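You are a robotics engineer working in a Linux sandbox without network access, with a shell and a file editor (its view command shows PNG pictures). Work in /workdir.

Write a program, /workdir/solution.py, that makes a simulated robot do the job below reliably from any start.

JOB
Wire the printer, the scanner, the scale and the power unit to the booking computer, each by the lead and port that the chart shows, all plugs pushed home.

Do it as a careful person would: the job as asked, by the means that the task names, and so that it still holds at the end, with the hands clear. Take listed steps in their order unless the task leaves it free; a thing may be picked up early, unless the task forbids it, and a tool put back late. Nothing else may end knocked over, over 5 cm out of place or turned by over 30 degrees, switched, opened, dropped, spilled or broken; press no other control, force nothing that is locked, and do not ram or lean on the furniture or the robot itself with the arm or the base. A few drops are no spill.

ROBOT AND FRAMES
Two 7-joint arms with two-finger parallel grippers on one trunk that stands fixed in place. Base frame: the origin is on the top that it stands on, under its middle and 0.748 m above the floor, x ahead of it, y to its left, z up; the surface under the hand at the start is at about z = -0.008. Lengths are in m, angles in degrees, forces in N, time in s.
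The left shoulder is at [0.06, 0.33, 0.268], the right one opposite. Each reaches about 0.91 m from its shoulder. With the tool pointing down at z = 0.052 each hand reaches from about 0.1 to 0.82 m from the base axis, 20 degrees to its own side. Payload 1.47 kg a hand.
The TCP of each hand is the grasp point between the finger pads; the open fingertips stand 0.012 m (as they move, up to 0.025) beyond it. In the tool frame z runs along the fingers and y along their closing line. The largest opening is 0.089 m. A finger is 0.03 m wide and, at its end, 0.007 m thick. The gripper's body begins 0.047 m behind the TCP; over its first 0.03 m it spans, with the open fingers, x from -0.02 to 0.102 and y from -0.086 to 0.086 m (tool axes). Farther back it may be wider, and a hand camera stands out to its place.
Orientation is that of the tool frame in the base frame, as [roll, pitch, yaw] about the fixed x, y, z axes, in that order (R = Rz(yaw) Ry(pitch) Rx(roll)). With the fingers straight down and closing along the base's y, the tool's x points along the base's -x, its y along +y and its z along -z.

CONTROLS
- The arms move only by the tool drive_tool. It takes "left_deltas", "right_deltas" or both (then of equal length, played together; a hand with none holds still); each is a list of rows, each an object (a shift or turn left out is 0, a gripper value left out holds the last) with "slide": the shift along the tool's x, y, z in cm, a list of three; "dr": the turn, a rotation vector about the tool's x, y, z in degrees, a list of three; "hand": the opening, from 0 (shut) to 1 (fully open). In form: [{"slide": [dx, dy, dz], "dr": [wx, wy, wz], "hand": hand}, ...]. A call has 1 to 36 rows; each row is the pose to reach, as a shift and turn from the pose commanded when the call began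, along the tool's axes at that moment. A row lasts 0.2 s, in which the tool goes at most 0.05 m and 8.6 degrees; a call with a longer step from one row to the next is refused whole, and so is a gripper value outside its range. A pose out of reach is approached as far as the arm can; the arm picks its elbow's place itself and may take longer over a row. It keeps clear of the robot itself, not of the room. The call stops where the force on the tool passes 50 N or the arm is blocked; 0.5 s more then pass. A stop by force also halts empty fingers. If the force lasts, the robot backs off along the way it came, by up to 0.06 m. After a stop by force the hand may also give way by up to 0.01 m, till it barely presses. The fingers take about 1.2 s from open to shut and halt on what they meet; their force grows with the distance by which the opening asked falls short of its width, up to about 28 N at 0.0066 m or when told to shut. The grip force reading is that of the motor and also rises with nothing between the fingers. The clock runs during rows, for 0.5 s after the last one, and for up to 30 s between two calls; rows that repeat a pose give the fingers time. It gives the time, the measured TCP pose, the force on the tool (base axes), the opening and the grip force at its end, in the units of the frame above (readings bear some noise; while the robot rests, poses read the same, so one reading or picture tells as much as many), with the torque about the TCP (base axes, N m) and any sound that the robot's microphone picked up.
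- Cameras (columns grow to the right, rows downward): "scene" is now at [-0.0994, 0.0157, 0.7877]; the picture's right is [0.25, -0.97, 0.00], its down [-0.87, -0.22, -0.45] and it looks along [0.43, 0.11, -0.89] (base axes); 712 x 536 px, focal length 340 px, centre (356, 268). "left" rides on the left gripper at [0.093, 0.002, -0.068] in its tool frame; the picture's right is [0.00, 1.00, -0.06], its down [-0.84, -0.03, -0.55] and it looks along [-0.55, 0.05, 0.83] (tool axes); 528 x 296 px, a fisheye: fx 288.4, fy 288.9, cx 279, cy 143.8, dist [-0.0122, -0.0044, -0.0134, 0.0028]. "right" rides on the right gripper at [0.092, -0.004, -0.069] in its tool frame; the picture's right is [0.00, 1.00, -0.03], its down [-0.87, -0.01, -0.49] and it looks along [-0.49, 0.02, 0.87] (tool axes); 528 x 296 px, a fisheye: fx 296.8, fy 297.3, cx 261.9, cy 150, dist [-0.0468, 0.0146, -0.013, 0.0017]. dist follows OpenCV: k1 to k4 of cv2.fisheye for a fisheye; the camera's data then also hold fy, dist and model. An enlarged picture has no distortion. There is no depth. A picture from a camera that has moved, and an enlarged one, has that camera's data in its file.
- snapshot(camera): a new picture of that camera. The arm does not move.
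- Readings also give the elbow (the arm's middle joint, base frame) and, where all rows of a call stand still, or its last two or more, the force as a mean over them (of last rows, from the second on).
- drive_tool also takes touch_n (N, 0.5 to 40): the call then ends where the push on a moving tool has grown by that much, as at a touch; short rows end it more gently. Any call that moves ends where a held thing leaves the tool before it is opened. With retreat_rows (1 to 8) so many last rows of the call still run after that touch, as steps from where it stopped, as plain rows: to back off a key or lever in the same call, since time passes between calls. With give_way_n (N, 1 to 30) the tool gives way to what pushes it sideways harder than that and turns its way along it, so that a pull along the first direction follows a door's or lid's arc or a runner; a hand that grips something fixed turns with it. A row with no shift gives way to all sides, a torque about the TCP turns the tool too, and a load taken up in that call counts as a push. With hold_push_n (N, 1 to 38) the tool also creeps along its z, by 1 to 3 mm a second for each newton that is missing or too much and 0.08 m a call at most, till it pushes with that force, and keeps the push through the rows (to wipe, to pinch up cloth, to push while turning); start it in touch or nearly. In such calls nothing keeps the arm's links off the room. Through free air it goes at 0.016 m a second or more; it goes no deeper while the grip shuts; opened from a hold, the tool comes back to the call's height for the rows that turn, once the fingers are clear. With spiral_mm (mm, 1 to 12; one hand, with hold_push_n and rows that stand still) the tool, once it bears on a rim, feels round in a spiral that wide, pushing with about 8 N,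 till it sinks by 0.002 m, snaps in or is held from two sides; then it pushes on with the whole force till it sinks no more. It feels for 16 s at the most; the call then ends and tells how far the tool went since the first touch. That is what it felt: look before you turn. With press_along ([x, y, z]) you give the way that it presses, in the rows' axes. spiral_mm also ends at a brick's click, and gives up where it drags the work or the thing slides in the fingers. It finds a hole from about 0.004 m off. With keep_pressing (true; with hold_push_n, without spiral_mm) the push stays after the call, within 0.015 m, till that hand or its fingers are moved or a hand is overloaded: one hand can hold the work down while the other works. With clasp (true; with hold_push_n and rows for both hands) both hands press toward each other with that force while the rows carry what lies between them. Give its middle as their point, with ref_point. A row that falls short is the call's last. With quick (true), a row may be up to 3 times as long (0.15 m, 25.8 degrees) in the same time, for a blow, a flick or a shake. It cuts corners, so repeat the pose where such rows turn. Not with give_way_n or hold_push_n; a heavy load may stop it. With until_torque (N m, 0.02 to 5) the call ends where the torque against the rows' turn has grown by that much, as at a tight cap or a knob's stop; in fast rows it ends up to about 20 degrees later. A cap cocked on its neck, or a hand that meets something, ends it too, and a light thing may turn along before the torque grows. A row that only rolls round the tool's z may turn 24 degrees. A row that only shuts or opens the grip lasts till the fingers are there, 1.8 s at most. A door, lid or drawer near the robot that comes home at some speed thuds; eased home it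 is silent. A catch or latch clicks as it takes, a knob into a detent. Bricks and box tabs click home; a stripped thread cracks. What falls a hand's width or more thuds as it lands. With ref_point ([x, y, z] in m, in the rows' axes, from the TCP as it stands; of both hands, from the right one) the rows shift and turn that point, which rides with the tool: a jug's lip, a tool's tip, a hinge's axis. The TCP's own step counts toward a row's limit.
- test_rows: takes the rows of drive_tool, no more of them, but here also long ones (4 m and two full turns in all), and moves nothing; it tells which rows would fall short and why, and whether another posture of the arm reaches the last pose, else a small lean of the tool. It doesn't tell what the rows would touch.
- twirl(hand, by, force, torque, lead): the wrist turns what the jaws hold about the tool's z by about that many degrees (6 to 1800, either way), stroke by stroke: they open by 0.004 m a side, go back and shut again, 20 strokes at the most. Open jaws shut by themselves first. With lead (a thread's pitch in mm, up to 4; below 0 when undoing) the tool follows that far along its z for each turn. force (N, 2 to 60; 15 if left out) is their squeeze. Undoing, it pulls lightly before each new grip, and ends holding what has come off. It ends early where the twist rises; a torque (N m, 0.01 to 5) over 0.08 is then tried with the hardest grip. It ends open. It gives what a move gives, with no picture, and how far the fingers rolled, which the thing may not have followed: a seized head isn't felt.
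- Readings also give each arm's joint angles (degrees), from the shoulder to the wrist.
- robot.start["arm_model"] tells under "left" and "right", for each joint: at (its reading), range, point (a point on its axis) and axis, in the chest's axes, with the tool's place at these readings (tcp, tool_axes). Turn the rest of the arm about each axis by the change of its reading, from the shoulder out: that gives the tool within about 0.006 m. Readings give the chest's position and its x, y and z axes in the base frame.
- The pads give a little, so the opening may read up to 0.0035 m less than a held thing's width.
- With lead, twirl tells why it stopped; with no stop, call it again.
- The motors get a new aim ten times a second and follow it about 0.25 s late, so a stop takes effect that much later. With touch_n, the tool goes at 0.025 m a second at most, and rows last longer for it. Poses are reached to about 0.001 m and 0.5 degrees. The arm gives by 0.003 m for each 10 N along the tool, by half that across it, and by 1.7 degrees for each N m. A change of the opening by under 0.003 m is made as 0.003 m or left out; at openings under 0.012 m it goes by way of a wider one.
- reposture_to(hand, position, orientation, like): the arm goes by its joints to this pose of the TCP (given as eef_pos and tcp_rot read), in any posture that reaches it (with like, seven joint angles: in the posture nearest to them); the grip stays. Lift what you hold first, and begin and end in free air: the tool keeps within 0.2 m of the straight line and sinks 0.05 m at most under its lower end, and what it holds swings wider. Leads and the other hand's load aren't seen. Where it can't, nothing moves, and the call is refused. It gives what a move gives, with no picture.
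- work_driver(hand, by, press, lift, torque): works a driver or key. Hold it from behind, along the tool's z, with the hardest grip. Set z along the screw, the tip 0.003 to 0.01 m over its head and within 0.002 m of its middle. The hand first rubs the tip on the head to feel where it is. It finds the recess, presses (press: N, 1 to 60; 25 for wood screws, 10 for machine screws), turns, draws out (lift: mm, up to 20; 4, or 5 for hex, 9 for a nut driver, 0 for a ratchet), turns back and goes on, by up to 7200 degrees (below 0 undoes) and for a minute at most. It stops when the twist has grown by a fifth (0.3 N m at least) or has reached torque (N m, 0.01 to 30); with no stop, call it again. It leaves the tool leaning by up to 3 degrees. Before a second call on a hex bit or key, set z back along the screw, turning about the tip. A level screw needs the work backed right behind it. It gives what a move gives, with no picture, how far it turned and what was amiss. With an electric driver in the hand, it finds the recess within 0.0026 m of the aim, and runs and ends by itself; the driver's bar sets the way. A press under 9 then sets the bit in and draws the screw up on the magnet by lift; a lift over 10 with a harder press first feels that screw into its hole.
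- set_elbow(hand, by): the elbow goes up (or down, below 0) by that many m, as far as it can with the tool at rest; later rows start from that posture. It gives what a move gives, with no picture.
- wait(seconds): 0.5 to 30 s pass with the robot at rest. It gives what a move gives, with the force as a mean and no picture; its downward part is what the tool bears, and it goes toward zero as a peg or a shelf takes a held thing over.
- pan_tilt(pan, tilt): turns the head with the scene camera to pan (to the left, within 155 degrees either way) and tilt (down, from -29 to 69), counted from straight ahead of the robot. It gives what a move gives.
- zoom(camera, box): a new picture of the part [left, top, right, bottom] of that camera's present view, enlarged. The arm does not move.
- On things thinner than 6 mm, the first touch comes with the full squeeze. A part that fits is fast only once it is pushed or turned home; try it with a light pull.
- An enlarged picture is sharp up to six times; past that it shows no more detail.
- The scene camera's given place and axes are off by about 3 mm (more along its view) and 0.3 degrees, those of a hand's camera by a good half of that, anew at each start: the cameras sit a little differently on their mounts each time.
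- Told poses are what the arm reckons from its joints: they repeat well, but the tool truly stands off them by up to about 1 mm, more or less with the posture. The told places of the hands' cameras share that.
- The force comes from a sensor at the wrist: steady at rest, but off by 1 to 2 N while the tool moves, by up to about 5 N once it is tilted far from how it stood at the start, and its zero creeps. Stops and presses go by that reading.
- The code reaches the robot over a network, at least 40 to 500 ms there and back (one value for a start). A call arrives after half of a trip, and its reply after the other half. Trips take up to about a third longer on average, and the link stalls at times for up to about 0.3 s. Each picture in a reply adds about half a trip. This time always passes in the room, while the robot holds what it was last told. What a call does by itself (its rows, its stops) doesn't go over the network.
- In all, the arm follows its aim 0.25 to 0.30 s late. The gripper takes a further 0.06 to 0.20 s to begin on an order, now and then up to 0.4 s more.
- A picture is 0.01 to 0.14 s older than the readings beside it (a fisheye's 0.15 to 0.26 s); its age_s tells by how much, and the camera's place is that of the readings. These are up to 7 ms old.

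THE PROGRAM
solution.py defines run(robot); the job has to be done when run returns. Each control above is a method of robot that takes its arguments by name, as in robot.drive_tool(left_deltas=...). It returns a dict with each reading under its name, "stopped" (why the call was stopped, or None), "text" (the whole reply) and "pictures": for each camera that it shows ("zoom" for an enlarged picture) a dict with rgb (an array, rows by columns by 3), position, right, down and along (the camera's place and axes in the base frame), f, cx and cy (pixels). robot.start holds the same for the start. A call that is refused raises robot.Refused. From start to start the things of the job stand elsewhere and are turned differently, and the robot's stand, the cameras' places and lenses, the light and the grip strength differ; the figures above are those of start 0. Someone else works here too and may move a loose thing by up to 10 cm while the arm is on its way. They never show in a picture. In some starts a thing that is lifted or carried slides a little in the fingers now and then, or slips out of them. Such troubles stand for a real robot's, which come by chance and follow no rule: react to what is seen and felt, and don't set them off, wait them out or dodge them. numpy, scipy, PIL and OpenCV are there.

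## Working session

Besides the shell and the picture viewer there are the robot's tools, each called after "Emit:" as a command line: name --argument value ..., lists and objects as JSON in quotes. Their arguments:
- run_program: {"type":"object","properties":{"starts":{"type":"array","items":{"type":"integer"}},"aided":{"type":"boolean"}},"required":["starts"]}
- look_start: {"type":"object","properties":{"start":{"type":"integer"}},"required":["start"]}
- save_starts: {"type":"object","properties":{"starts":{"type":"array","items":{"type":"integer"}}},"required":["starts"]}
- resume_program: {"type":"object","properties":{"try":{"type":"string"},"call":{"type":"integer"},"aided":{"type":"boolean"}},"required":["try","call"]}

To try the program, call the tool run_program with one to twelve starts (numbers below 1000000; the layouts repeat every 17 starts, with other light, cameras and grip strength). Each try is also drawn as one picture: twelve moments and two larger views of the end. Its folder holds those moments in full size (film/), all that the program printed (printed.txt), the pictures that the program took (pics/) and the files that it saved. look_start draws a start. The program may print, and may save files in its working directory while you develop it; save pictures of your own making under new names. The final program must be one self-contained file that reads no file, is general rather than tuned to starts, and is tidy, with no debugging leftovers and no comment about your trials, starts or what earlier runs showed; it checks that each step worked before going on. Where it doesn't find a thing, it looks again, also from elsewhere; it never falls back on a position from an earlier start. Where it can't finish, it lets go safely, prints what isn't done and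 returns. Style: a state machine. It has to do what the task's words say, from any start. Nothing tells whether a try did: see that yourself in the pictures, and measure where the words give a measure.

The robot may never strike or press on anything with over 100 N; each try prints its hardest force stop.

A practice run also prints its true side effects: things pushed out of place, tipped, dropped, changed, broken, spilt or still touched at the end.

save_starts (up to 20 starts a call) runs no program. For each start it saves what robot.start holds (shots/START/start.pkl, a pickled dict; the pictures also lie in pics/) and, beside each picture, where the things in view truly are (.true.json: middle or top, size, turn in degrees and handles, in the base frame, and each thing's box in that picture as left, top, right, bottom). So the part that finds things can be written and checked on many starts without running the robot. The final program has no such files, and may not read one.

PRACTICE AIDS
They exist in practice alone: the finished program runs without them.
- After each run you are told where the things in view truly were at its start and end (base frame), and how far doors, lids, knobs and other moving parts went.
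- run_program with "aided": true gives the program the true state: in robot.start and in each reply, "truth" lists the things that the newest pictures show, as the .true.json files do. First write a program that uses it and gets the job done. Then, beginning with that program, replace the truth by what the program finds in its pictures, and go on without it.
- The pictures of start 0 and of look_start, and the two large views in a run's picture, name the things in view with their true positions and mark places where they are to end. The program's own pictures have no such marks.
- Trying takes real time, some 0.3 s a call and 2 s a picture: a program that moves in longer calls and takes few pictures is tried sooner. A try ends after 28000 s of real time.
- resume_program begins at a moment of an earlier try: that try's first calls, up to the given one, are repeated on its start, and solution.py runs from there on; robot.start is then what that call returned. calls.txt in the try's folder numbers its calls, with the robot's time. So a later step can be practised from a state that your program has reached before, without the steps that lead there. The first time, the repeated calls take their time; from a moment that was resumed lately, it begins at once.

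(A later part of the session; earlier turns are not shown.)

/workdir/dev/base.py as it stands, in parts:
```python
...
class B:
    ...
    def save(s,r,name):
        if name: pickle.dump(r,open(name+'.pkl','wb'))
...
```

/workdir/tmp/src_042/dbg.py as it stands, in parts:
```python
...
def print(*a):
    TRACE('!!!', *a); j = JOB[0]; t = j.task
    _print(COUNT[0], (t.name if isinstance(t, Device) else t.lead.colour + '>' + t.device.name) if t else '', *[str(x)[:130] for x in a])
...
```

```bash
cd /workdir && sed -n 1431,1866p solution.py
```

```text
        if device is desk.computer:
            desk.row = device.place
        if abs(desk.row.local(device.place.origin)[0]) > 0.005:
            raise StepFailed(f"the {device.name} does not stand against the rail")
        return self.find_ports

    def find_ports(self):
        """Finds the ports on a seated device and reads the computer's labels."""
        device, place, ports = self.task, self.task.place, self.desk.ports_of(self.task)
        self.arm.move(place.at(FRONT - 0.055, 0, 0.165), tool(place.heading), gap=FULL_OPENING, rest=3)
        view = self.cameras.close_up(self.arm, place.at(FRONT, 0, PORT_HEIGHT), 296)
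        if device is self.desk.computer and not any(port.pushed for port in ports):
            offsets = PORT_PITCH * np.arange(2, -3, -1)
            patches = [view.flatten(place.at(FRONT, y, 0.053), -place.axes[:, 1], UP, 0.06, 0.02, 0.0004)
                       for y in offsets]
            labels = read_words(patches, PORT_NAMES, range(15, 25))
            for port in ports:
                port.offset = offsets[labels.index(port.label)]
        if port := min((port for port in ports if not port.filled), key=lambda port: abs(port.offset), default=None):
            device.place = place.moved(y=find_port(view, port.place, port.lead, (0.015, 0.006))[1])
        device.done = True
        return device is not self.desk.computer and self.next_device() or self.choose

    # ------------------------------------------------------------ states: getting at a plug

    def search_plug(self):
        """Looks with a hand's camera for a plug that the head misses: where it may be, and where its cord leads."""
        def near(place, reach):
            return any(clue.distance(place.origin) < reach for clue in clues)

        port, desk, hint = self.task, self.desk, self.plug
        sightings = desk.loose_plugs(desk.view, port.lead)
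        _, other_end = desk.plug_for(port.partner, sightings)
        start = (port.partner.place if port.partner.filled or not other_end else other_end).at(-0.05)
        clues = ([hint] if hint else []) + desk.cord_from(start, port.lead)[-1:]
        looks = [place.origin[1] for place in clues] + list(start[1] + port.side * np.array([0.36, 0.12, -0.12]))
        while looks:
            y, looks = looks[0], [other for other in looks if abs(other - looks[0]) > 0.1]
            with suppress(StepFailed):
                poses = [(np.array([0.3, y - 0.06 * side, TRAVEL_HEIGHT]), tool(90 * side)) for side in (1, -1)]
                self.begin([[pose] for pose in poses], TRAVEL_HEIGHT)
                view = self.cameras.close_up(self.arm)
                found = desk.loose_plugs(view, port.lead)
                _, self.plug = desk.plug_for(port, [item for item in found if item[0] > SURE or near(item[1], 0.04)])
                if self.plug:
                    return self.approach_plug
                sightings += found
        likely = [item for item in sightings if item[0] > LIKELY and near(item[1], 0.15) and not self.misses]
        _, self.plug = desk.plug_for(port, sorted(likely, key=lambda item: -item[0]))
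        return self.approach_plug if self.plug else self.reel_in

    def approach_plug(self):
        """Goes over the plug, looks at it closely and decides whether it can go straight to its port."""
        port, desk = self.task, self.desk
        if port.awkward or desk.trapped(port, self.plug) and port.failures < TRIES / 2:
            return self.reel_in
        if self.jammed or port.kinked or not desk.has_room(self.plug, port.lead):
            return self.shift_plug
        try:
            self.begin([[STRAIGHT.at(place) for place in port.way(self.plug) + [port.place.moved(0.015)]]])
        except StepFailed:
            return self.shift_plug
        return self.look_at_plug() or (self.fetch_plug if desk.has_room(self.plug, port.lead) else self.shift_plug)

    def shift_plug(self):
        """Takes a plug in whatever way the hand gets at it and lays it in the open near its port."""
        port, desk = self.task, self.desk
        rest = desk.resting_place(port)
        turned = port.turn_from(self.plug) - port.turn_from(rest)
        goals = [rest.moved(degrees=share * turned) for share in (0.0, 0.5, 1.0)]
        if port.kinked and port.side * port.turn_from(self.plug) < 140:
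            goals = desk.unbending_places(port, self.plug) or goals
        port.kinked = False
        options = list(itertools.product(goals, desk.holds_for(self.plug, port.lead)))
        routes = [[hold.at(place) for place in port.way(self.plug, goal)] for goal, hold in options]
        try:
            goal, hold = options[self.begin(routes)]
        except StepFailed:
            return self.reel_in
        if state := self.look_at_plug():
            return state
        hold = next((other for other in desk.holds_for(self.plug, port.lead) if other.degrees == hold.degrees), None)
        if not hold:
            return self.reel_in
        self.way_back = [self.carry_plug(port.way(self.pick(hold), goal))]
        self.put_down(port.lead.opening)
        port.failures, port.shifted = port.failures + 0.5, True
        return self.choose

    def reel_in(self):
        """Pulls on the cord till a plug that is out of sight, out of reach or under another lead lies in the open."""
        port, desk, lead = self.task, self.desk, self.task.lead
        port.failures, port.awkward = port.failures + 0.5, False
        options = [(piece, shift, degrees) for piece, shift in desk.pulls(port, self.plug) for degrees in (0, 180)
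                   if desk.clearance(Hold(degrees).at(piece), CORD_OPENING) > 0.006][:10]
        if not options:
            raise StepFailed(f"neither the {lead.colour} plug nor its cord can be got at")

        def route(piece, shift, degrees):
            position, axes = Hold(degrees, tips=0.0005).at(piece)
            return [(position + step, axes) for step in (0.0, 0.016 * UP, shift + 0.016 * UP, shift + 0.005 * UP)]

        piece, shift, degrees = options[self.begin([route(*option) for option in options])]
        arm, across = self.arm, piece.world(level_grid([0.0], np.arange(-0.025, 0.025, 0.0005)))
        view = self.cameras.close_up(arm, piece.origin)
        piece = next(view.candidates(lead.cord, across, piece.heading + np.arange(-18, 19, 3), 1, 0.3), None)
        if not piece:
            raise StepFailed(f"the {lead.colour} cord is no longer there")
        *poses, end = route(piece, shift, degrees)
        self.come_down(*poses[0], CORD_OPENING)
        arm.grip(0.0)
        if not 0.001 < arm.gap < CORD:
            raise StepFailed("the cord is not in the fingers by itself")
        self.carry(poses, step=0.005, touch_n=5)
        self.way_back = [end]
        self.put_down(CORD_OPENING)
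        return self.choose

    def fetch_plug(self):
        """Brings the plug in front of its port, a little lower."""
        port, lead = self.task, self.task.lead
        way = port.way(self.pick(STRAIGHT))
        for _ in range(3):
            if self.arm.gap > lead.width + 0.0007 and not lead.round_port:
                self.square_grip()
        if not (lead.round_port or self.holds_squarely(0.002)):
            port.kinked, port.awkward = True, False
            raise StepFailed("the cord has rolled the plug over")
        end = self.carry_plug(way)
        rest = self.desk.resting_place(port)
        rest.heading = np.clip(rest.heading, *sorted((way[0].heading, way[-1].heading)))
        self.way_back = [self.hold.at(place) for place in (rest, rest.moved(z=CARRYING_HEIGHT), way[-3])]
        if not (lead.round_port or self.holds_squarely(0.001)):
            raise StepFailed("the plug is not squarely in the fingers")
        self.arm.move(*end, touch_n=6)
        self.arm.settle(*end)
        return self.aim_plug

    # ------------------------------------------------------------ states: plugging in

    def aim_plug(self):
        """Touches the front with the plug's tip, which tells how far it stands out, and finds the port above it."""
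        place, lead, arm = self.task.place, self.task.lead, self.arm
        touching = arm.touch(0.026 * place.axes[:, 0])
        stands_out = -place.local(touching)[0] - lead.tip - FINGER_HALF_WIDTH
        arm.settle(touching - 0.0015 * place.axes[:, 0], tool(place.heading))
        view = self.cameras.close_up(arm, place.at(-0.01, 0, -0.012), 130)
        if not 0.0005 < stands_out < 0.013:
            raise StepFailed("the plug's tip does not meet the front where it should")
        shift = find_port(view, place, lead, (0.007, 0.005)) if view.shows(place.at(z=0.002)) else np.zeros(3)
        height = arm.gap if lead.round_port else lead.height
        self.mouth = place.moved(place.local(touching)[0], shift[1], FINGERTIP + self.hold.tips - height / 2)
        return self.push_plug

    def push_plug(self):
        """Pushes the plug in. Where its tip meets the rim, it tries again a little to one side."""
        for y, z in PROBES:
            self.arm.settle(self.mouth.at(-0.002, y, z), tool(self.mouth.heading), step=0.005)
            if self.press_in(self.mouth.moved(0, y, z)):
                return self.release_plug
        raise StepFailed("the plug does not go into its port")

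    def press_home(self):
        """Pushes a plug that sits in its port but was not heard to snap in. The fingers take it by the neck."""
        port, lead = self.task, self.task.lead
        port.awkward = True
        position, axes = STRAIGHT.at(port.place.moved(-BODY - FINGER_HALF_WIDTH - 0.002, 0.0, -lead.height / 2))
        self.begin([[(position, axes), STRAIGHT.at(port.place)]])
        self.come_down(position, axes, lead.opening)
        self.arm.grip(0.0)
        self.mouth = Place(self.arm.position, port.place.heading).moved(-lead.tip)
        if self.arm.gap < 0.001 or not self.press_in(self.mouth):
            raise StepFailed("there is no plug in the port")
        port.pushed = True
        return self.release_plug

    def release_plug(self):
        """Eases the push and lets go. The next overview shows whether the plug has stayed in."""
        arm, forward = self.arm, self.mouth.axes[:, 0]
        self.task.awkward, self.task.failures, self.way_back = False, self.task.failures + 1, []
        arm.move(*arm.pose, rest=2)
        arm.grip(self.task.lead.opening)
        arm.move(arm.aim[0] + 0.03 * UP - 0.004 * forward, step=0.01)
        return self.choose

    # ------------------------------------------------------------ states: setbacks and the end

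    def recover(self):
        """Puts down what is held, and goes on with a new look at the desk."""
        if self.task:
            self.task.failures += 1
        else:
            self.viewpoint += 1
        if self.way_back:
            self.put_down(self.arm.gap + 0.012)
        elif self.arm.gap > 0.001:
            with suppress(StepFailed):
                self.let_go(self.arm.gap + 0.012)
        if self.setbacks > 6 * TRIES:
            return self.finish
        return self.choose if self.desk.row else self.feel_desk if self.desk.ports else self.survey

    def finish(self):
        """Takes the hands away and tells what is not done."""
        for arm in self.arms:
            try:
                arm.park()
            except (StepFailed, self.robot.Refused) as failure:
                print(f"The {arm.side} arm is not parked: {failure}")
        ports = self.desk.ports
        undone = [f"the {port.lead.colour} lead at the {port.device.name}" for port in ports if not port.done]
        print("All plugs are home." if ports and not undone else f"Not done: {', '.join(undone) or 'all the wiring'}.")

    # ------------------------------------------------------------ looking

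    def look_from_above(self, with_chart=False):
        """Parks the arms and takes a picture of the whole desk."""
        self.task = self.desk.view = None
        with suppress(StepFailed):
            self.park(self.arm)
        for arm in sorted(self.arms, key=lambda arm: arm is self.arm):
            self.park(arm)
        if self.viewpoint:
            pan, tilt = self.robot.start["head pan, tilt"]
            self.robot.pan_tilt(pan=pan + VIEWPOINTS[self.viewpoint % len(VIEWPOINTS)][1], tilt=tilt)
        self.desk.update(self.cameras.overview(with_chart))

    def look_at_device(self):
        """Finds the device anew from above, and makes sure that it does not rather stand somewhere else."""
        def rating(item):
            return item[0] * (1.5 if guess.distance(item[1].origin) < 0.03 else 1.0)

        device, guess, steps = self.task, self.task.place, np.arange(-0.1, 0.101, 0.01)
        view = self.cameras.close_up(self.arm)
        spots, headings = guess.world(level_grid(steps, steps)), guess.heading + np.arange(-24, 25, 12)
        first = max(view.find(device.shape, spots, headings, guess=guess), key=rating)
        beside = [view.refine(device.shape, first[1].moved(*shift)) for shift in 0.014 * np.r_[np.eye(2), -np.eye(2)]]
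        score, place = max([first] + beside, key=rating)
        if score < 0.08 or guess.distance(place.origin) > 0.03:
            raise StepFailed(f"the {device.name} is no longer there")
        device.place, _ = view.edge_fit(device.shape, place, 0.001, 0.001)

    def look_at_plug(self):
        """Finds the plug anew from just above. Gives the state to go on with if it does not lie as expected."""
        port, expected = self.task, self.plug
        view = self.close_view = self.cameras.close_up(self.arm, expected.origin)
        found = [(score, place) for score, place in self.desk.loose_plugs(view, port.lead)
                 if score > SURE or expected.distance(place.origin) < 0.02]
        self.plug = min((place for _, place in found), key=lambda place: expected.distance(place.origin), default=None)
        if self.plug:
            self.plug, _ = view.edge_fit(port.lead.plug, self.plug, 0.0021, 0.0007)
            if expected.distance(self.plug.origin) < 0.03 and abs(wrap(self.plug.heading - expected.heading)) < 20:
                return None
        self.misses += 1
        return self.reel_in if self.misses > 2 else self.approach_plug if self.plug else self.search_plug

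    # ------------------------------------------------------------ handling

    def next_device(self):
        """Takes up a device that does not stand against the rail yet, if there is one, and gives the state for it."""
        for device in self.desk.devices.values():
            if not device.done and device.failures < TRIES:
                self.task = device
                return self.lift_device if self.desk.far_from_slot(device) else self.seat_device
        return None

    def park(self, arm):
        """Where the work lies far to an arm's own side, that arm swings out to keep the chart in sight."""
        aside = np.clip(100 * self.cameras.middle * np.sign(arm.linkage.shoulder[1]) - 10, 0, 30)
        arm.park(VIEWPOINTS[self.viewpoint % len(VIEWPOINTS)][0] - aside)

    def begin(self, routes, height=LOOKING_HEIGHT, arms=None):
        """Brings the arm that follows one of the routes most easily over its start. Tells which route it is."""
        routes = [[(np.array([*route[0][0][:2], height]), route[0][1])] + route for route in routes]
        other = dict(zip(self.arms, self.arms[::-1]))

        def crowds(arm, route):
            return min(np.hypot(*(position - other[arm].linkage.shoulder)[:2]) for position, _ in route) < 0.28

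        options = [(strain + 2 * crowds(arm, route) + 0.2 * index, index, arm, angles)
                   for index, route in enumerate(routes) for arm in arms or self.arms
                   for strain, angles in arm.linkage.starts([arm.over(*route[0])] + route)]
        for _, index, arm, angles in sorted(options, key=lambda option: option[0])[:6]:
            if crowds(arm, routes[index]):
                other[arm].park(-60)
            else:
                self.park(other[arm])
            self.arm = arm
            if arm.take_posture(angles) and arm.can_follow(routes[index]):
                arm.move(*routes[index][0], gap=FULL_OPENING * (1 if height > LOOKING_HEIGHT else 0.5), rest=3)
                return index
        raise StepFailed("neither arm gets there")

    def press_front(self, front):
        """Pushes on a device's front with the fingertips till it gives no more. Gives the point where they are then."""
        arm, forward = self.arm, front.axes[:, 0]
        axes, corner = tool(front.heading, 10), np.array([-FINGER_HALF_WIDTH, 0.0, FINGERTIP])
        start = front.at(-0.018) - axes @ corner
        arm.move((*start[:2], min(arm.aim[0][2], 0.2)), axes, gap=0.0)
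        arm.move(start + 0.03 * UP)
        arm.move(start, touch_n=8, rest=2)
        free = arm.force
        if arm.drive(start + 0.06 * forward, touch_n=5):
            raise StepFailed("the device's front is not there")
        for _ in range(60):
            point, force = arm.position + arm.pose[1] @ corner, (arm.force - free) @ front.axes
            in_line = self.desk.computer.done and self.desk.row.local(point)[0] > FRONT - 0.001
            if -force[0] > (23 if in_line else 32) and (in_line or np.hypot(*force[1:]) < 4):
                arm.move(arm.position - 0.018 * forward, axes)
                arm.move(arm.aim[0] + 0.06 * UP)
                return point
            advance = np.interp(-force[0], (20, 32, 33), (0.003, 0.0015, 0))
            arm.drive(arm.aim[0] + front.axes @ (advance, *0.0002 * force[1:]), step=0.0015)
        raise StepFailed("the device does not come to bear on the rail")

    def come_down(self, position, axes, gap):
        """Lowers the open fingers to a pose on the desk, or till they meet something."""
        arm = self.arm
        arm.move((*position[:2], arm.aim[0][2]), axes, gap=gap)
        arm.move(position + 0.06 * UP)
        arm.move(position + 0.02 * UP, touch_n=8)
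        arm.settle(position + 0.02 * UP, axes)
        arm.drive(arm.aim[0] - 0.02 * UP, step=0.003, touch_n=4)

    def pick(self, hold):
        """Grips the plug where it lies. Gives the place from which it can be lifted without another lead.

        The fingers come down where no lead is and sweep along to the plug. Failing that, they stay above the leads.
        """
        arm, port, lead, forward = self.arm, self.task, self.task.lead, self.plug.axes[:, 0]
        port.awkward = True
        landing = self.desk.landing(self.close_view, self.plug, lead, hold)
        if not landing:
            hold = replace(hold, tips=max(hold.tips, CORD + 0.0005))
        ahead, gap = landing or (0.0, lead.opening)
        self.come_down(*hold.at(self.plug.moved(ahead)), gap)
        if gap < lead.opening:
            arm.grip(lead.opening)
        if ahead:
            position = arm.aim[0] - ahead * forward
            arm.move(position - 0.006 * np.sign(ahead) * forward, touch_n=10)
            arm.move(position, rest=2)
        self.hold = replace(hold, tips=hold.tips + (arm.position - hold.at(self.plug)[0])[2])
        if self.hold.tips > max(lead.height - 0.0045, hold.tips + 0.002):
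            raise StepFailed("the fingers do not get down beside the plug")
        arm.grip(0.0)
        port.awkward = arm.gap > CORD
        self.check_grip()
        return self.plug.moved(ahead - 0.012) if ahead < 0 else self.plug

    def square_grip(self):
        """A bent cord may roll its plug onto an edge. Held high up and pressed down, it turns in the fingers."""
        arm, lead = self.arm, self.task.lead
        tips = 0.003 + lead.width * np.sin(np.radians(lead.roll(arm.gap)))
        arm.grip(lead.opening)
        arm.move(*Hold(tips=min(tips, lead.height - 0.0042)).at(self.plug), rest=2)
        arm.grip(0.0)
        self.press_flat()

    def press_flat(self):
        """Presses the held plug on the desk till it lies flat."""
        arm, free = self.arm, self.arm.force
        for _ in range(15):
            if (arm.force - free)[2] > (5 if self.holds_squarely(0.0004) else 30):
                break
            arm.drive(arm.aim[0] - 0.0015 * UP)
        self.hold = Hold(tips=(arm.position - self.plug.origin)[2] - FINGERTIP)
        arm.move(arm.position + 0.003 * UP, arm.aim[1])

    def holds_squarely(self, slack):
        return abs(self.arm.gap - self.task.lead.width) < slack

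    def check_grip(self):
        lead = self.task.lead
        if not lead.height - 0.002 < self.arm.gap < lead.diagonal + 0.0006:
            raise StepFailed("the plug is not in the fingers by itself")

    def carry_plug(self, way):
        """Takes the plug along its way, but for the last pose, which it gives. It stops if another lead is caught."""
        *poses, end = [self.hold.at(place) for place in way]
        self.arm.move(*poses[0], step=0.01, turn_step=6.0)
        self.carry(poses, step=0.005, turn_step=6.0, touch_n=4)
        self.task.awkward = False
        self.check_grip()
        return end

    def carry(self, poses, **pace):
        """Goes on from the first of the poses through the others."""
        self.way_back = poses[:1]
        for pose in poses[1:]:
            self.arm.move(*pose, **pace)
            self.way_back.append(pose)

    def press_in(self, mouth):
        """Pushes the plug in, giving way to the sides, and the harder the deeper it gets. Tells whether it went in."""
        arm, port, axes = self.arm, self.task, tool(mouth.heading)
        free, moving, port.pushed = arm.force, True, False
        for _ in range(45):
            force, advance = (arm.force - free) @ mouth.axes, mouth.local(arm.position)[0]
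            port.pushed = port.pushed or "snap" in arm.reply["text"] or "click" in arm.reply["text"]
            if advance > port.lead.tip + 0.016:
                break
            if not moving or -force[0] > (18 if port.pushed else np.interp(advance, (0.0005, 0.0045), (9, 40))):
                if port.pushed or advance > port.lead.tip - 0.003:
                    return True
                break
            straighten = rotation_matrix(0.7 * rotation_vector(axes @ arm.pose[1].T))
            shift = mouth.axes @ (0.0015, 0.0003 * force[1], 0.0002 * force[2])
            moving = arm.drive(arm.aim[0] + shift, straighten @ arm.aim[1], rest=2)
        arm.move(mouth.at(-0.002, *mouth.local(arm.position)[1:]), axes, step=0.003)
        return False

    def put_down(self, opening):
        """Takes what is held along the way back, lets go of it on the desk and lifts the hand off."""
        arm, ((position, axes), *between), self.way_back = self.arm, self.way_back, []
        for pose in reversed(between):
            if arm.gap < 0.001:
                return
            arm.drive(*pose, step=0.01, turn_step=5.0)
        arm.drive(position - 0.001 * UP, axes, step=0.003, touch_n=10)
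        self.let_go(opening)

    def let_go(self, opening):
        """Opens the fingers and lifts them off. Above the cords they open wider, to let a springy lead out."""
        arm = self.arm
        arm.grip(opening)
        arm.drive(arm.aim[0] + 0.006 * UP)
        for gap in (0.06, 0.05, 0.04):
            if gap > opening and self.desk.clearance(arm.aim, gap) > 0.004:
                arm.drive(arm.aim[0] + gap / 2 * abs(arm.aim[1][2, 1]) * UP, gap=gap, rest=3)
                break
        arm.drive(arm.aim[0] + 0.03 * UP, step=0.01)


def run(robot):
    Job(robot).run()
```

Emit:
run_program --starts '[4012,4015,4018,4021,4024,4027]'

```text
start 4012: the program ran to its end; ended at 1241 s after 737 calls; force stops 0; side effects: none; picture: runs/048_start4012/film.png
truly, at the start (base frame, m): white lead middle [0.203, 0.299, -0.005]; white plug middle [0.209, 0.526, -0.003], turned -9.0 degrees; white plug middle [0.258, 0.104, -0.003], turned -110.0 degrees; orange lead middle [0.247, 0.226, -0.004]; orange plug middle [0.299, 0.388, -0.003], turned -63.0 degrees; orange plug middle [0.302, 0.031, -0.003], turned -173.0 degrees; yellow lead middle [0.353, -0.036, -0.005]; yellow plug middle [0.37, 0.167, -0.001], turned -5.0 degrees; yellow plug middle [0.335, -0.239, -0.001], turned 175.0 degrees; black lead middle [0.161, -0.043, -0.005]; black plug middle [0.144, 0.191, -0.002], turned -8.0 degrees; black plug middle [0.287, -0.236, -0.002], turned -128.0 degrees; desk scanner middle [0.403, 0.295, 0.075], turned -85.0 degrees; waybill printer middle [0.442, 0.469, 0.047], turned -54.0 degrees; desk scale middle [0.454, -0.111, 0.027], turned -86.0 degrees; booking computer middle [0.469, 0.112, 0.024], turned -87.0 degrees
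truly, at the end (base frame, m): white lead middle [0.293, 0.324, 0.009]; white plug middle [0.401, 0.443, 0.028], turned -89.0 degrees; white plug middle [0.404, 0.204, 0.027], turned -89.0 degrees; orange lead middle [0.302, 0.208, 0.009]; orange plug middle [0.403, 0.305, 0.028], turned -89.0 degrees; orange plug middle [0.405, 0.112, 0.028], turned -89.0 degrees; yellow lead middle [0.31, -0.031, 0.009]; yellow plug middle [0.408, 0.066, 0.028], turned -89.0 degrees; yellow plug middle [0.41, -0.111, 0.028], turned -89.0 degrees; black lead middle [0.296, -0.115, 0.008]; black plug middle [0.407, 0.02, 0.028], turned -89.0 degrees; black plug middle [0.41, -0.248, 0.028], turned -89.0 degrees
All plugs are home.

start 4015: the program ran to its end; ended at 1675 s after 895 calls; force stops 0; side effects: none; picture: runs/048_start4015/film.png
truly, at the start (base frame, m): white lead middle [0.275, 0.225, -0.007]; white plug middle [0.234, 0.429, -0.004], turned 48.0 degrees; white plug middle [0.286, 0.006, -0.004], turned -153.0 degrees; orange lead middle [0.235, 0.161, -0.007]; orange plug middle [0.216, 0.348, -0.004], turned 51.0 degrees; orange plug middle [0.237, -0.027, -0.004], turned -128.0 degrees; yellow lead middle [0.383, -0.001, -0.006]; yellow plug middle [0.375, 0.202, -0.003], turned 2.0 degrees; yellow plug middle [0.391, -0.204, -0.003], turned -178.0 degrees; black lead middle [0.324, -0.074, -0.006]; black plug middle [0.302, 0.171, -0.003], turned 5.0 degrees; black plug middle [0.347, -0.32, -0.003], turned -175.0 degrees; desk scanner middle [0.475, 0.335, 0.073], turned -98.0 degrees; waybill printer middle [0.444, 0.48, 0.046], turned -94.0 degrees; desk scale middle [0.461, -0.087, 0.026], turned -93.0 degrees; booking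 computer middle [0.467, 0.134, 0.022], turned -85.0 degrees
truly, at the end (base frame, m): white lead middle [0.302, 0.345, 0.006]; white plug middle [0.41, 0.459, 0.026], turned -90.0 degrees; white plug middle [0.411, 0.227, 0.026], turned -90.0 degrees; orange lead middle [0.31, 0.246, 0.008]; orange plug middle [0.411, 0.334, 0.026], turned -90.0 degrees; orange plug middle [0.412, 0.135, 0.026], turned -90.0 degrees; yellow lead middle [0.315, -0.006, 0.008]; yellow plug middle [0.414, 0.089, 0.026], turned -90.0 degrees; yellow plug middle [0.415, -0.089, 0.026], turned -90.0 degrees; black lead middle [0.304, -0.099, 0.006]; black plug middle [0.413, 0.043, 0.026], turned -90.0 degrees; black plug middle [0.414, -0.24, 0.026], turned -90.0 degrees
All plugs are home.

start 4018: the program ran to its end; ended at 1350 s after 784 calls; force stops 0; side effects: none; picture: runs/048_start4018/film.png
truly, at the start (base frame, m): white lead middle [0.21, 0.262, -0.001]; white plug middle [0.298, 0.469, 0.002], turned -5.0 degrees; white plug middle [0.194, 0.047, 0.002], turned -160.0 degrees; orange lead middle [0.33, 0.303, -0.001]; orange plug middle [0.339, 0.514, 0.002], turned -2.0 degrees; orange plug middle [0.321, 0.092, 0.002], turned 178.0 degrees; yellow lead middle [0.31, -0.024, 0.0]; yellow plug middle [0.291, 0.178, 0.003], turned 8.0 degrees; yellow plug middle [0.371, -0.213, 0.003], turned -144.0 degrees; black lead middle [0.267, 0.039, 0.0]; black plug middle [0.249, 0.285, 0.003], turned 7.0 degrees; black plug middle [0.284, -0.206, 0.003], turned -168.0 degrees; desk scanner middle [0.41, 0.331, 0.079], turned -83.0 degrees; waybill printer middle [0.588, 0.432, 0.052], turned -93.0 degrees; wiring chart middle [0.647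, 0.079, 0.129], turned -85.0 degrees; desk scale middle [0.49, -0.083, 0.032], turned -86.0 degrees
truly, at the end (base frame, m): white lead middle [0.282, 0.334, 0.014]; white plug middle [0.38, 0.461, 0.032], turned -86.0 degrees; white plug middle [0.398, 0.221, 0.032], turned -86.0 degrees; orange lead middle [0.296, 0.224, 0.014]; orange plug middle [0.391, 0.322, 0.032], turned -86.0 degrees; orange plug middle [0.405, 0.13, 0.032], turned -86.0 degrees; yellow lead middle [0.315, -0.008, 0.015]; yellow plug middle [0.41, 0.084, 0.032], turned -86.0 degrees; yellow plug middle [0.423, -0.088, 0.032], turned -86.0 degrees; black lead middle [0.309, -0.103, 0.013]; black plug middle [0.412, 0.038, 0.032], turned -86.0 degrees; black plug middle [0.432, -0.23, 0.032], turned -86.0 degrees
All plugs are home.

start 4021: the program ran to its end; ended at 1167 s after 763 calls; force stops 0; side effects: none; picture: runs/048_start4021/film.png
truly, at the start (base frame, m): white lead middle [0.282, 0.031, 0.003]; white plug middle [0.297, 0.246, 0.005], turned 26.0 degrees; white plug middle [0.267, -0.184, 0.005], turned -155.0 degrees; orange lead middle [0.353, 0.117, 0.003]; orange plug middle [0.387, 0.326, 0.005], turned -9.0 degrees; orange plug middle [0.319, -0.092, 0.005], turned 172.0 degrees; yellow lead middle [0.337, -0.094, 0.003]; yellow plug middle [0.393, 0.092, 0.007], turned -44.0 degrees; yellow plug middle [0.312, -0.295, 0.007], turned 169.0 degrees; black lead middle [0.202, -0.193, 0.003]; black plug middle [0.253, 0.033, 0.006], turned -42.0 degrees; black plug middle [0.274, -0.416, 0.006], turned -138.0 degrees; desk scanner middle [0.492, 0.192, 0.083], turned -111.0 degrees; waybill printer middle [0.507, 0.336, 0.055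], turned -108.0 degrees; booking computer middle [0.473, -0.011, 0.032], turned -101.0 degrees; desk scale middle [0.438, -0.23, 0.035], turned -101.0 degrees
truly, at the end (base frame, m): white lead middle [0.334, 0.214, 0.017]; white plug middle [0.45, 0.325, 0.035], turned -96.0 degrees; white plug middle [0.424, 0.087, 0.036], turned -96.0 degrees; orange lead middle [0.325, 0.098, 0.016]; orange plug middle [0.435, 0.189, 0.036], turned -96.0 degrees; orange plug middle [0.415, -0.004, 0.035], turned -96.0 degrees; yellow lead middle [0.302, -0.13, 0.017]; yellow plug middle [0.412, -0.05, 0.036], turned -96.0 degrees; yellow plug middle [0.392, -0.227, 0.036], turned -96.0 degrees; black lead middle [0.278, -0.217, 0.016]; black plug middle [0.405, -0.096, 0.035], turned -96.0 degrees; black plug middle [0.376, -0.363, 0.036], turned -96.0 degrees
All plugs are home.

start 4024: the program ran to its end; ended at 1562 s after 921 calls; force stops 0; side effects: none; picture: runs/048_start4024/film.png
truly, at the start (base frame, m): white lead middle [0.258, -0.17, -0.001]; white plug middle [0.297, 0.021, 0.001], turned -51.0 degrees; white plug middle [0.21, -0.362, 0.001], turned 130.0 degrees; orange lead middle [0.366, -0.164, -0.001]; orange plug middle [0.336, 0.04, 0.001], turned 12.0 degrees; orange plug middle [0.397, -0.36, 0.001], turned -155.0 degrees; yellow lead middle [0.391, -0.424, -0.001]; yellow plug middle [0.362, -0.225, 0.003], turned 3.0 degrees; yellow plug middle [0.364, -0.612, 0.003], turned 143.0 degrees; black lead middle [0.306, -0.368, -0.001]; black plug middle [0.297, -0.121, 0.002], turned 2.0 degrees; black plug middle [0.315, -0.614, 0.002], turned -178.0 degrees; desk scanner middle [0.432, -0.059, 0.079], turned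 -85.0 degrees; waybill printer middle [0.467, 0.077, 0.051], turned -83.0 degrees; booking computer middle [0.476, -0.251, 0.028], turned -86.0 degrees; wiring chart middle [0.663, -0.288, 0.129], turned -86.0 degrees
truly, at the end (base frame, m): white lead middle [0.301, -0.043, 0.013]; white plug middle [0.402, 0.074, 0.031], turned -88.0 degrees; white plug middle [0.416, -0.163, 0.032], turned -87.0 degrees; orange lead middle [0.325, -0.157, 0.013]; orange plug middle [0.41, -0.065, 0.032], turned -87.0 degrees; orange plug middle [0.421, -0.255, 0.032], turned -84.0 degrees; yellow lead middle [0.335, -0.399, 0.014]; yellow plug middle [0.426, -0.3, 0.032], turned -87.0 degrees; yellow plug middle [0.436, -0.477, 0.032], turned -87.0 degrees; black lead middle [0.32, -0.481, 0.011]; black plug middle [0.426, -0.346, 0.031], turned -87.0 degrees; black plug middle [0.441, -0.613, 0.032], turned -87.0 degrees
lift_device: the right arm was stopped: stopped in row 8 (right hand): the held thing left the tool; the commanded pose is now the measured one
All plugs are home.

start 4027: the program ran to its end; ended at 1053 s after 676 calls; force stops 0; side effects: none; picture: runs/048_start4027/film.png
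truly, at the start (base frame, m): white lead middle [0.302, 0.378, -0.001]; white plug middle [0.226, 0.587, 0.002], turned 41.0 degrees; white plug middle [0.308, 0.15, 0.002], turned -178.0 degrees; orange lead middle [0.255, 0.122, 0.0]; orange plug middle [0.251, 0.325, 0.002], turned 15.0 degrees; orange plug middle [0.147, -0.027, 0.002], turned 105.0 degrees; yellow lead middle [0.373, 0.042, 0.0]; yellow plug middle [0.352, 0.239, 0.003], turned 8.0 degrees; yellow plug middle [0.304, -0.123, 0.003], turned 111.0 degrees; black lead middle [0.223, -0.024, 0.0]; black plug middle [0.186, 0.194, 0.003], turned 67.0 degrees; black plug middle [0.272, -0.25, 0.003], turned -137.0 degrees; desk scale middle [0.456, -0.098, 0.032], turned -86.0 degrees; booking computer middle [0.466, 0.111, 0.028], turned -89.0 degrees; desk scanner middle [0.449, 0.307, 0.079], turned -96.0 degrees; wiring chart middle [0.639, 0.039, 0.129], turned -89.0 degrees
truly, at the end (base frame, m): white lead middle [0.284, 0.318, 0.013]; white plug middle [0.391, 0.432, 0.032], turned -89.0 degrees; white plug middle [0.395, 0.202, 0.032], turned -89.0 degrees; orange lead middle [0.293, 0.208, 0.014]; orange plug middle [0.393, 0.304, 0.032], turned -89.0 degrees; orange plug middle [0.397, 0.11, 0.032], turned -89.0 degrees; yellow lead middle [0.3, -0.02, 0.014]; yellow plug middle [0.399, 0.064, 0.032], turned -89.0 degrees; yellow plug middle [0.403, -0.099, 0.032], turned -89.0 degrees; black lead middle [0.291, -0.111, 0.012]; black plug middle [0.399, 0.018, 0.032], turned -89.0 degrees; black plug middle [0.404, -0.253, 0.032], turned -89.0 degrees
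All plugs are home.
```

View /workdir/runs/048_start4024/film.png

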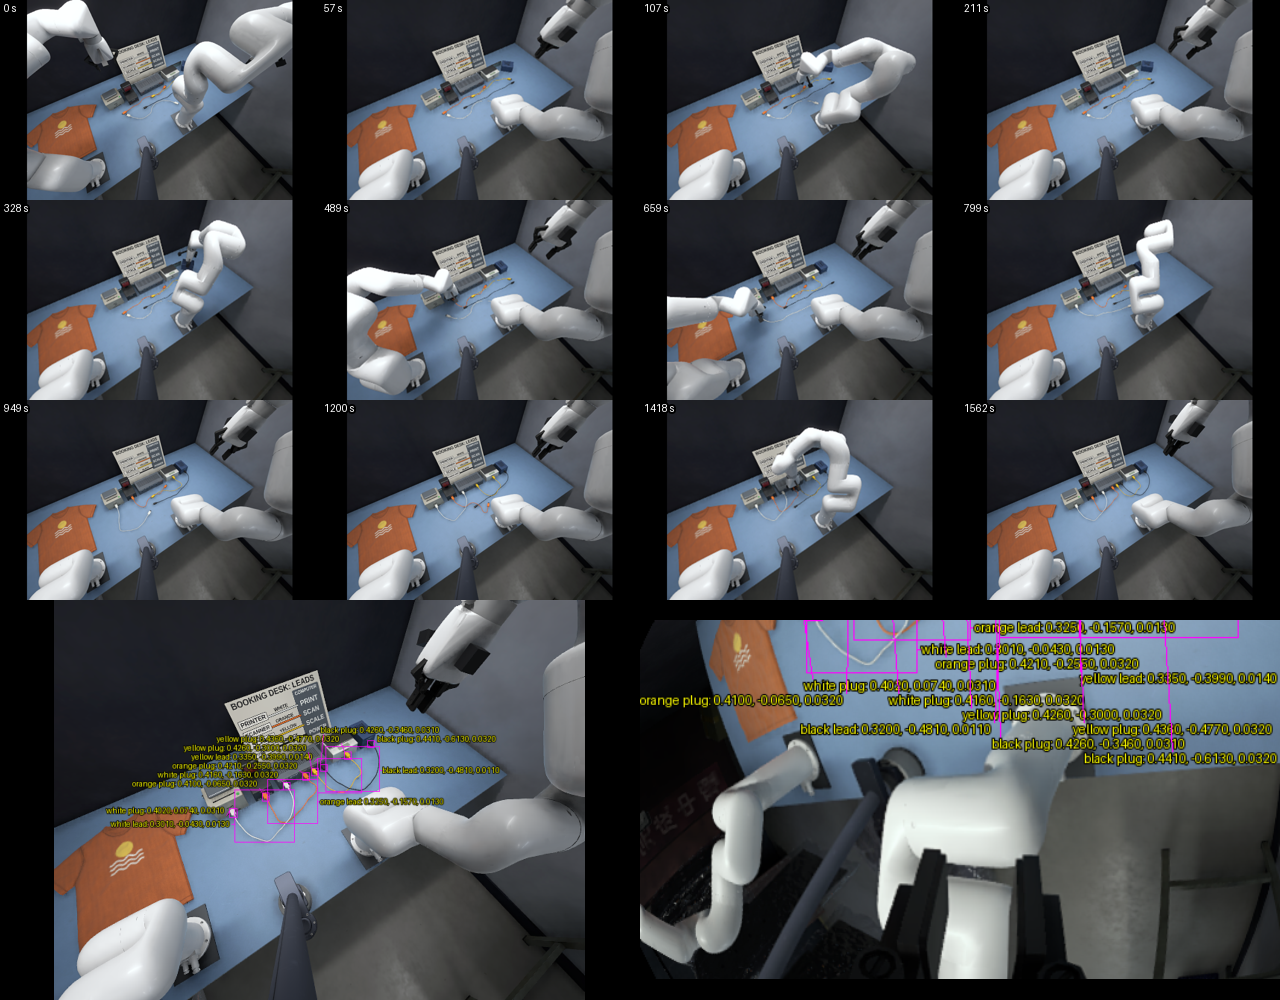

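```bash
cd /workdir && cp solution.py dev/final_048.py && ls runs/048_start4024 && grep -c . runs/048_start4024/calls.txt && grep -n -i "snap\|click\|thud" runs/048_start4024/calls.txt | grep -v snapshot | head -20; head -5 runs/048_start4024/calls.txt
```

```text
calls.txt
film
film.png
pics
printed.txt
solution.py
889
1 3.6 s reposture_to
2 6.3 s reposture_to
3 6.5 s snapshot
4 6.8 s zoom
5 7.2 s zoom
```

```bash
cd /workdir && cat > dev/lastz.py <<'E'
import sys,glob,os
from PIL import Image
run=sys.argv[1]; starts=sys.argv[2:]
rows=[]
for s in starts:
    fs=sorted(glob.glob(f'runs/{run}_start{s}/pics/*zoom*.png'),key=lambda f:int(os.path.basename(f).split('_')[0]))[-3:]
    print(s,[os.path.basename(f) for f in fs])
    ims=[Image.open(f).convert('RGB') for f in (fs[0],fs[2],fs[1])]
    rows.append([im.resize((520,int(520*im.height/im.width))) for im in ims])
h=rows[0][0].height
out=Image.new('RGB',(1560,h*len(rows)))
for r,row in enumerate(rows):
    for c,im in enumerate(row): out.paste(im,(520*c,h*r))
out.save('tmp/a.png')
E
python dev/lastz.py 048 4012 4015 4024
```

```text
4012 ['788_zoom.png', '789_zoom.png', '790_zoom.png']
4015 ['949_zoom.png', '950_zoom.png', '951_zoom.png']
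4024 ['973_zoom.png', '974_zoom.png', '975_zoom.png']
```

Emit:
run_program --starts '[4013,4016,4019,4022,4026,4028]'

```text
start 4013: the program ran to its end; ended at 1338 s after 796 calls; force stops 0; side effects: none; picture: runs/049_start4013/film.png
truly, at the start (base frame, m): white lead middle [0.115, 0.063, 0.0]; white plug middle [0.206, 0.252, 0.003], turned -51.0 degrees; white plug middle [0.099, -0.161, 0.003], turned 169.0 degrees; orange lead middle [0.276, 0.079, 0.0]; orange plug middle [0.256, 0.289, 0.003], turned 5.0 degrees; orange plug middle [0.295, -0.132, 0.003], turned -175.0 degrees; yellow lead middle [0.373, -0.185, 0.001]; yellow plug middle [0.305, 0.003, 0.004], turned 21.0 degrees; yellow plug middle [0.366, -0.372, 0.004], turned 151.0 degrees; black lead middle [0.357, -0.075, 0.001]; black plug middle [0.318, 0.148, 0.004], turned 41.0 degrees; black plug middle [0.276, -0.293, 0.004], turned 126.0 degrees; desk scale middle [0.483, -0.291, 0.033], turned -92.0 degrees; power unit middle [0.481, -0.455, 0.032], turned -122.0 degrees; wiring chart middle [0.648, -0.131, 0.13], turned -88.0 degrees; desk scanner middle [0.45, 0.161, 0.08], turned -79.0 degrees
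truly, at the end (base frame, m): white lead middle [0.291, 0.143, 0.014]; white plug middle [0.393, 0.266, 0.033], turned -87.0 degrees; white plug middle [0.405, 0.026, 0.032], turned -87.0 degrees; orange lead middle [0.303, 0.029, 0.015]; orange plug middle [0.4, 0.127, 0.033], turned -87.0 degrees; orange plug middle [0.41, -0.066, 0.033], turned -87.0 degrees; yellow lead middle [0.319, -0.207, 0.015]; yellow plug middle [0.414, -0.111, 0.033], turned -87.0 degrees; yellow plug middle [0.423, -0.295, 0.033], turned -87.0 degrees; black lead middle [0.311, -0.3, 0.012]; black plug middle [0.414, -0.158, 0.033], turned -87.0 degrees; black plug middle [0.428, -0.429, 0.033], turned -87.0 degrees
All plugs are home.

start 4016: the program ran to its end; ended at 1177 s after 765 calls; force stops 0; side effects: none; picture: runs/049_start4016/film.png
truly, at the start (base frame, m): white lead middle [0.179, 0.044, 0.003]; white plug middle [0.252, 0.255, 0.005], turned -7.0 degrees; white plug middle [0.094, -0.167, 0.005], turned 172.0 degrees; orange lead middle [0.344, 0.012, 0.003]; orange plug middle [0.366, 0.195, 0.005], turned -39.0 degrees; orange plug middle [0.371, -0.176, 0.005], turned 145.0 degrees; yellow lead middle [0.334, -0.095, 0.004]; yellow plug middle [0.265, 0.087, 0.007], turned 27.0 degrees; yellow plug middle [0.345, -0.292, 0.007], turned 178.0 degrees; black lead middle [0.311, -0.124, 0.004]; black plug middle [0.391, 0.105, 0.006], turned -30.0 degrees; black plug middle [0.293, -0.367, 0.006], turned -176.0 degrees; desk scale middle [0.468, -0.26, 0.035], turned -92.0 degrees; desk scanner middle [0.479, 0.149, 0.083], turned -87.0 degrees; booking computer middle [0.462, -0.044, 0.032], turned -95.0 degrees; power unit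 middle [0.451, -0.438, 0.035], turned -93.0 degrees
truly, at the end (base frame, m): white lead middle [0.308, 0.169, 0.017]; white plug middle [0.422, 0.284, 0.036], turned -92.0 degrees; white plug middle [0.412, 0.049, 0.036], turned -92.0 degrees; orange lead middle [0.316, 0.067, 0.017]; orange plug middle [0.416, 0.154, 0.036], turned -93.0 degrees; orange plug middle [0.408, -0.043, 0.036], turned -91.0 degrees; yellow lead middle [0.305, -0.177, 0.018]; yellow plug middle [0.408, -0.089, 0.036], turned -93.0 degrees; yellow plug middle [0.401, -0.258, 0.036], turned -92.0 degrees; black lead middle [0.287, -0.259, 0.016]; black plug middle [0.405, -0.135, 0.036], turned -92.0 degrees; black plug middle [0.394, -0.402, 0.036], turned -92.0 degrees
All plugs are home.

start 4019: the program ran to its end; ended at 1715 s after 1108 calls; force stops 0; side effects: none; picture: runs/049_start4019/film.png
truly, at the start (base frame, m): white lead middle [0.224, -0.473, 0.002]; white plug middle [0.246, -0.249, 0.005], turned -5.0 degrees; white plug middle [0.107, -0.646, 0.005], turned 104.0 degrees; orange lead middle [0.289, -0.226, 0.003]; orange plug middle [0.302, -0.028, 0.005], turned -17.0 degrees; orange plug middle [0.328, -0.418, 0.005], turned 179.0 degrees; yellow lead middle [0.194, -0.473, 0.003]; yellow plug middle [0.282, -0.3, 0.006], turned -31.0 degrees; yellow plug middle [0.209, -0.657, 0.006], turned -147.0 degrees; black lead middle [0.354, -0.42, 0.003]; black plug middle [0.348, -0.173, 0.006], turned 1.0 degrees; black plug middle [0.36, -0.667, 0.006], turned -179.0 degrees; waybill printer middle [0.435, -0.103, 0.055], turned -86.0 degrees; desk scanner middle [0.434, -0.251, 0.082], turned -96.0 degrees; power unit middle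 [0.389, -0.842, 0.034], turned -101.0 degrees
truly, at the end (base frame, m): white lead middle [0.264, -0.227, 0.015]; white plug middle [0.371, -0.103, 0.035], turned -90.0 degrees; white plug middle [0.37, -0.344, 0.035], turned -90.0 degrees; orange lead middle [0.285, -0.343, 0.018]; orange plug middle [0.371, -0.251, 0.035], turned -91.0 degrees; orange plug middle [0.37, -0.436, 0.035], turned -89.0 degrees; yellow lead middle [0.279, -0.586, 0.014]; yellow plug middle [0.372, -0.481, 0.035], turned -90.0 degrees; yellow plug middle [0.371, -0.659, 0.035], turned -88.0 degrees; black lead middle [0.267, -0.691, 0.018]; black plug middle [0.37, -0.528, 0.035], turned 92.0 degrees; black plug middle [0.369, -0.797, 0.035], turned 90.0 degrees
shift_plug: the plug is not in the fingers by itself
reel_in: neither the BLACK plug nor its cord can be got at
reel_in: neither the BLACK plug nor its cord can be got at
reel_in: neither the BLACK plug nor its cord can be got at
reel_in: the right arm was stopped: stopped in row 7 (right hand): the force on the tool changed by as much as was asked; the commanded pose now lies on the row's line, as far along as the tool got
reel_in: the cord is not in the fingers by itself
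reel_in: the BLACK cord is no longer there
reel_in: the right arm was stopped: stopped in row 6 (right hand): the force on the tool changed by as much as was asked; the commanded pose now lies on the row's line, as far along as the tool got
All plugs are home.

start 4022: the program ran to its end; ended at 1107 s after 710 calls; force stops 0; side effects: none; picture: runs/049_start4022/film.png
truly, at the start (base frame, m): white lead middle [0.3, 0.211, -0.003]; white plug middle [0.359, 0.435, -0.001], turned -15.0 degrees; white plug middle [0.241, -0.013, -0.001], turned 165.0 degrees; orange lead middle [0.253, 0.038, -0.001]; orange plug middle [0.342, 0.21, -0.001], turned -59.0 degrees; orange plug middle [0.184, -0.154, -0.001], turned 144.0 degrees; yellow lead middle [0.29, -0.139, -0.003]; yellow plug middle [0.354, 0.039, 0.001], turned -15.0 degrees; yellow plug middle [0.346, -0.29, 0.001], turned -114.0 degrees; black lead middle [0.29, -0.174, 0.0]; black plug middle [0.326, 0.069, 0.0], turned -8.0 degrees; black plug middle [0.25, -0.415, 0.0], turned 162.0 degrees; desk scanner middle [0.458, 0.187, 0.077], turned -111.0 degrees; booking computer middle [0.474, -0.02, 0.026], turned -94.0 degrees; desk scale middle [0.458, -0.242, 0.029], turned -94.0 degrees; waybill printer middle [0.471, 0.347, 0.049], turned -133.0 degrees
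truly, at the end (base frame, m): white lead middle [0.312, 0.203, 0.011]; white plug middle [0.429, 0.31, 0.029], turned -94.0 degrees; white plug middle [0.412, 0.076, 0.029], turned -94.0 degrees; orange lead middle [0.31, 0.09, 0.011]; orange plug middle [0.419, 0.173, 0.029], turned -94.0 degrees; orange plug middle [0.405, -0.015, 0.029], turned -94.0 degrees; yellow lead middle [0.297, -0.14, 0.012]; yellow plug middle [0.404, -0.061, 0.029], turned -94.0 degrees; yellow plug middle [0.391, -0.237, 0.029], turned -94.0 degrees; black lead middle [0.278, -0.229, 0.009]; black plug middle [0.399, -0.107, 0.029], turned -94.0 degrees; black plug middle [0.379, -0.376, 0.029], turned -94.0 degrees
All plugs are home.

start 4026: the program ran to its end; ended at 1570 s after 929 calls; force stops 0; side effects: none; picture: runs/049_start4026/film.png
truly, at the start (base frame, m): white lead middle [0.172, 0.155, -0.002]; white plug middle [0.188, 0.374, -0.001], turned 18.0 degrees; white plug middle [0.125, -0.057, -0.001], turned -156.0 degrees; orange lead middle [0.228, 0.104, -0.003]; orange plug middle [0.164, 0.305, -0.001], turned 18.0 degrees; orange plug middle [0.291, -0.098, -0.001], turned -162.0 degrees; yellow lead middle [0.384, -0.148, -0.003]; yellow plug middle [0.383, 0.056, 0.001], turned 0.0 degrees; yellow plug middle [0.386, -0.351, 0.001], turned -180.0 degrees; black lead middle [0.286, -0.12, -0.003]; black plug middle [0.315, 0.124, 0.0], turned 6.0 degrees; black plug middle [0.249, -0.362, 0.0], turned 162.0 degrees; desk scale middle [0.457, -0.202, 0.029], turned -89.0 degrees; desk scanner middle [0.454, 0.212, 0.077], turned -91.0 degrees; power unit middle [0.474, -0.351, 0.029], turned -92.0 degrees; wiring chart middle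 [0.632, -0.059, 0.126], turned -88.0 degrees
truly, at the end (base frame, m): white lead middle [0.278, 0.228, 0.011]; white plug middle [0.383, 0.342, 0.029], turned -88.0 degrees; white plug middle [0.393, 0.109, 0.029], turned -88.0 degrees; orange lead middle [0.29, 0.111, 0.011]; orange plug middle [0.389, 0.21, 0.029], turned -88.0 degrees; orange plug middle [0.396, 0.017, 0.029], turned -88.0 degrees; yellow lead middle [0.313, -0.121, 0.016]; yellow plug middle [0.4, -0.029, 0.03], turned -87.0 degrees; yellow plug middle [0.407, -0.205, 0.03], turned -87.0 degrees; black lead middle [0.3, -0.205, 0.011]; black plug middle [0.4, -0.075, 0.03], turned -88.0 degrees; black plug middle [0.412, -0.355, 0.03], turned -88.0 degrees
All plugs are home.

start 4028: the program ran to its end; ended at 1461 s after 913 calls; force stops 0; side effects: none; picture: runs/049_start4028/film.png
truly, at the start (base frame, m): white lead middle [0.305, -0.148, 0.003]; white plug middle [0.331, 0.07, 0.005], turned 11.0 degrees; white plug middle [0.238, -0.359, 0.005], turned 175.0 degrees; orange lead middle [0.336, -0.203, 0.004]; orange plug middle [0.277, -0.003, 0.005], turned 28.0 degrees; orange plug middle [0.371, -0.41, 0.005], turned -171.0 degrees; yellow lead middle [0.252, -0.526, 0.003]; yellow plug middle [0.286, -0.329, 0.007], turned -17.0 degrees; yellow plug middle [0.277, -0.724, 0.007], turned -162.0 degrees; black lead middle [0.323, -0.453, 0.003]; black plug middle [0.299, -0.218, 0.007], turned 12.0 degrees; black plug middle [0.307, -0.696, 0.006], turned 178.0 degrees; waybill printer middle [0.458, -0.069, 0.055], turned -87.0 degrees; desk scanner middle [0.446, -0.21, 0.083], turned -87.0 degrees; power unit middle [0.401, -0.821,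 0.035], turned -82.0 degrees
truly, at the end (base frame, m): white lead middle [0.294, -0.171, 0.019]; white plug middle [0.393, -0.068, 0.036], turned -89.0 degrees; white plug middle [0.39, -0.313, 0.036], turned -92.0 degrees; orange lead middle [0.29, -0.297, 0.019]; orange plug middle [0.391, -0.208, 0.036], turned -90.0 degrees; orange plug middle [0.389, -0.406, 0.036], turned -91.0 degrees; yellow lead middle [0.287, -0.538, 0.019]; yellow plug middle [0.39, -0.452, 0.036], turned -91.0 degrees; yellow plug middle [0.387, -0.631, 0.036], turned -91.0 degrees; black lead middle [0.276, -0.628, 0.014]; black plug middle [0.388, -0.498, 0.036], turned -91.0 degrees; black plug middle [0.384, -0.766, 0.036], turned -91.0 degrees
All plugs are home.
```

```bash
cd /workdir && python dev/lastz.py 049 4019 4028 4026 && ls runs/049_start4019/pics | tail -40 | grep png | tr '\n' ' '
```

```text
4019 ['1159_zoom.png', '1160_zoom.png', '1161_zoom.png']
4028 ['968_zoom.png', '969_zoom.png', '970_zoom.png']
4026 ['981_zoom.png', '982_zoom.png', '983_zoom.png']
872_right.png 876_zoom.png 884_scene.png 885_zoom.png 886_zoom.png 887_zoom.png 891_right.png 899_zoom.png 924_scene.png 925_zoom.png 926_zoom.png 927_zoom.png 931_zoom.png 952_zoom.png 980_scene.png 981_zoom.png 982_zoom.png 983_zoom.png 987_right.png 991_zoom.png 
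```

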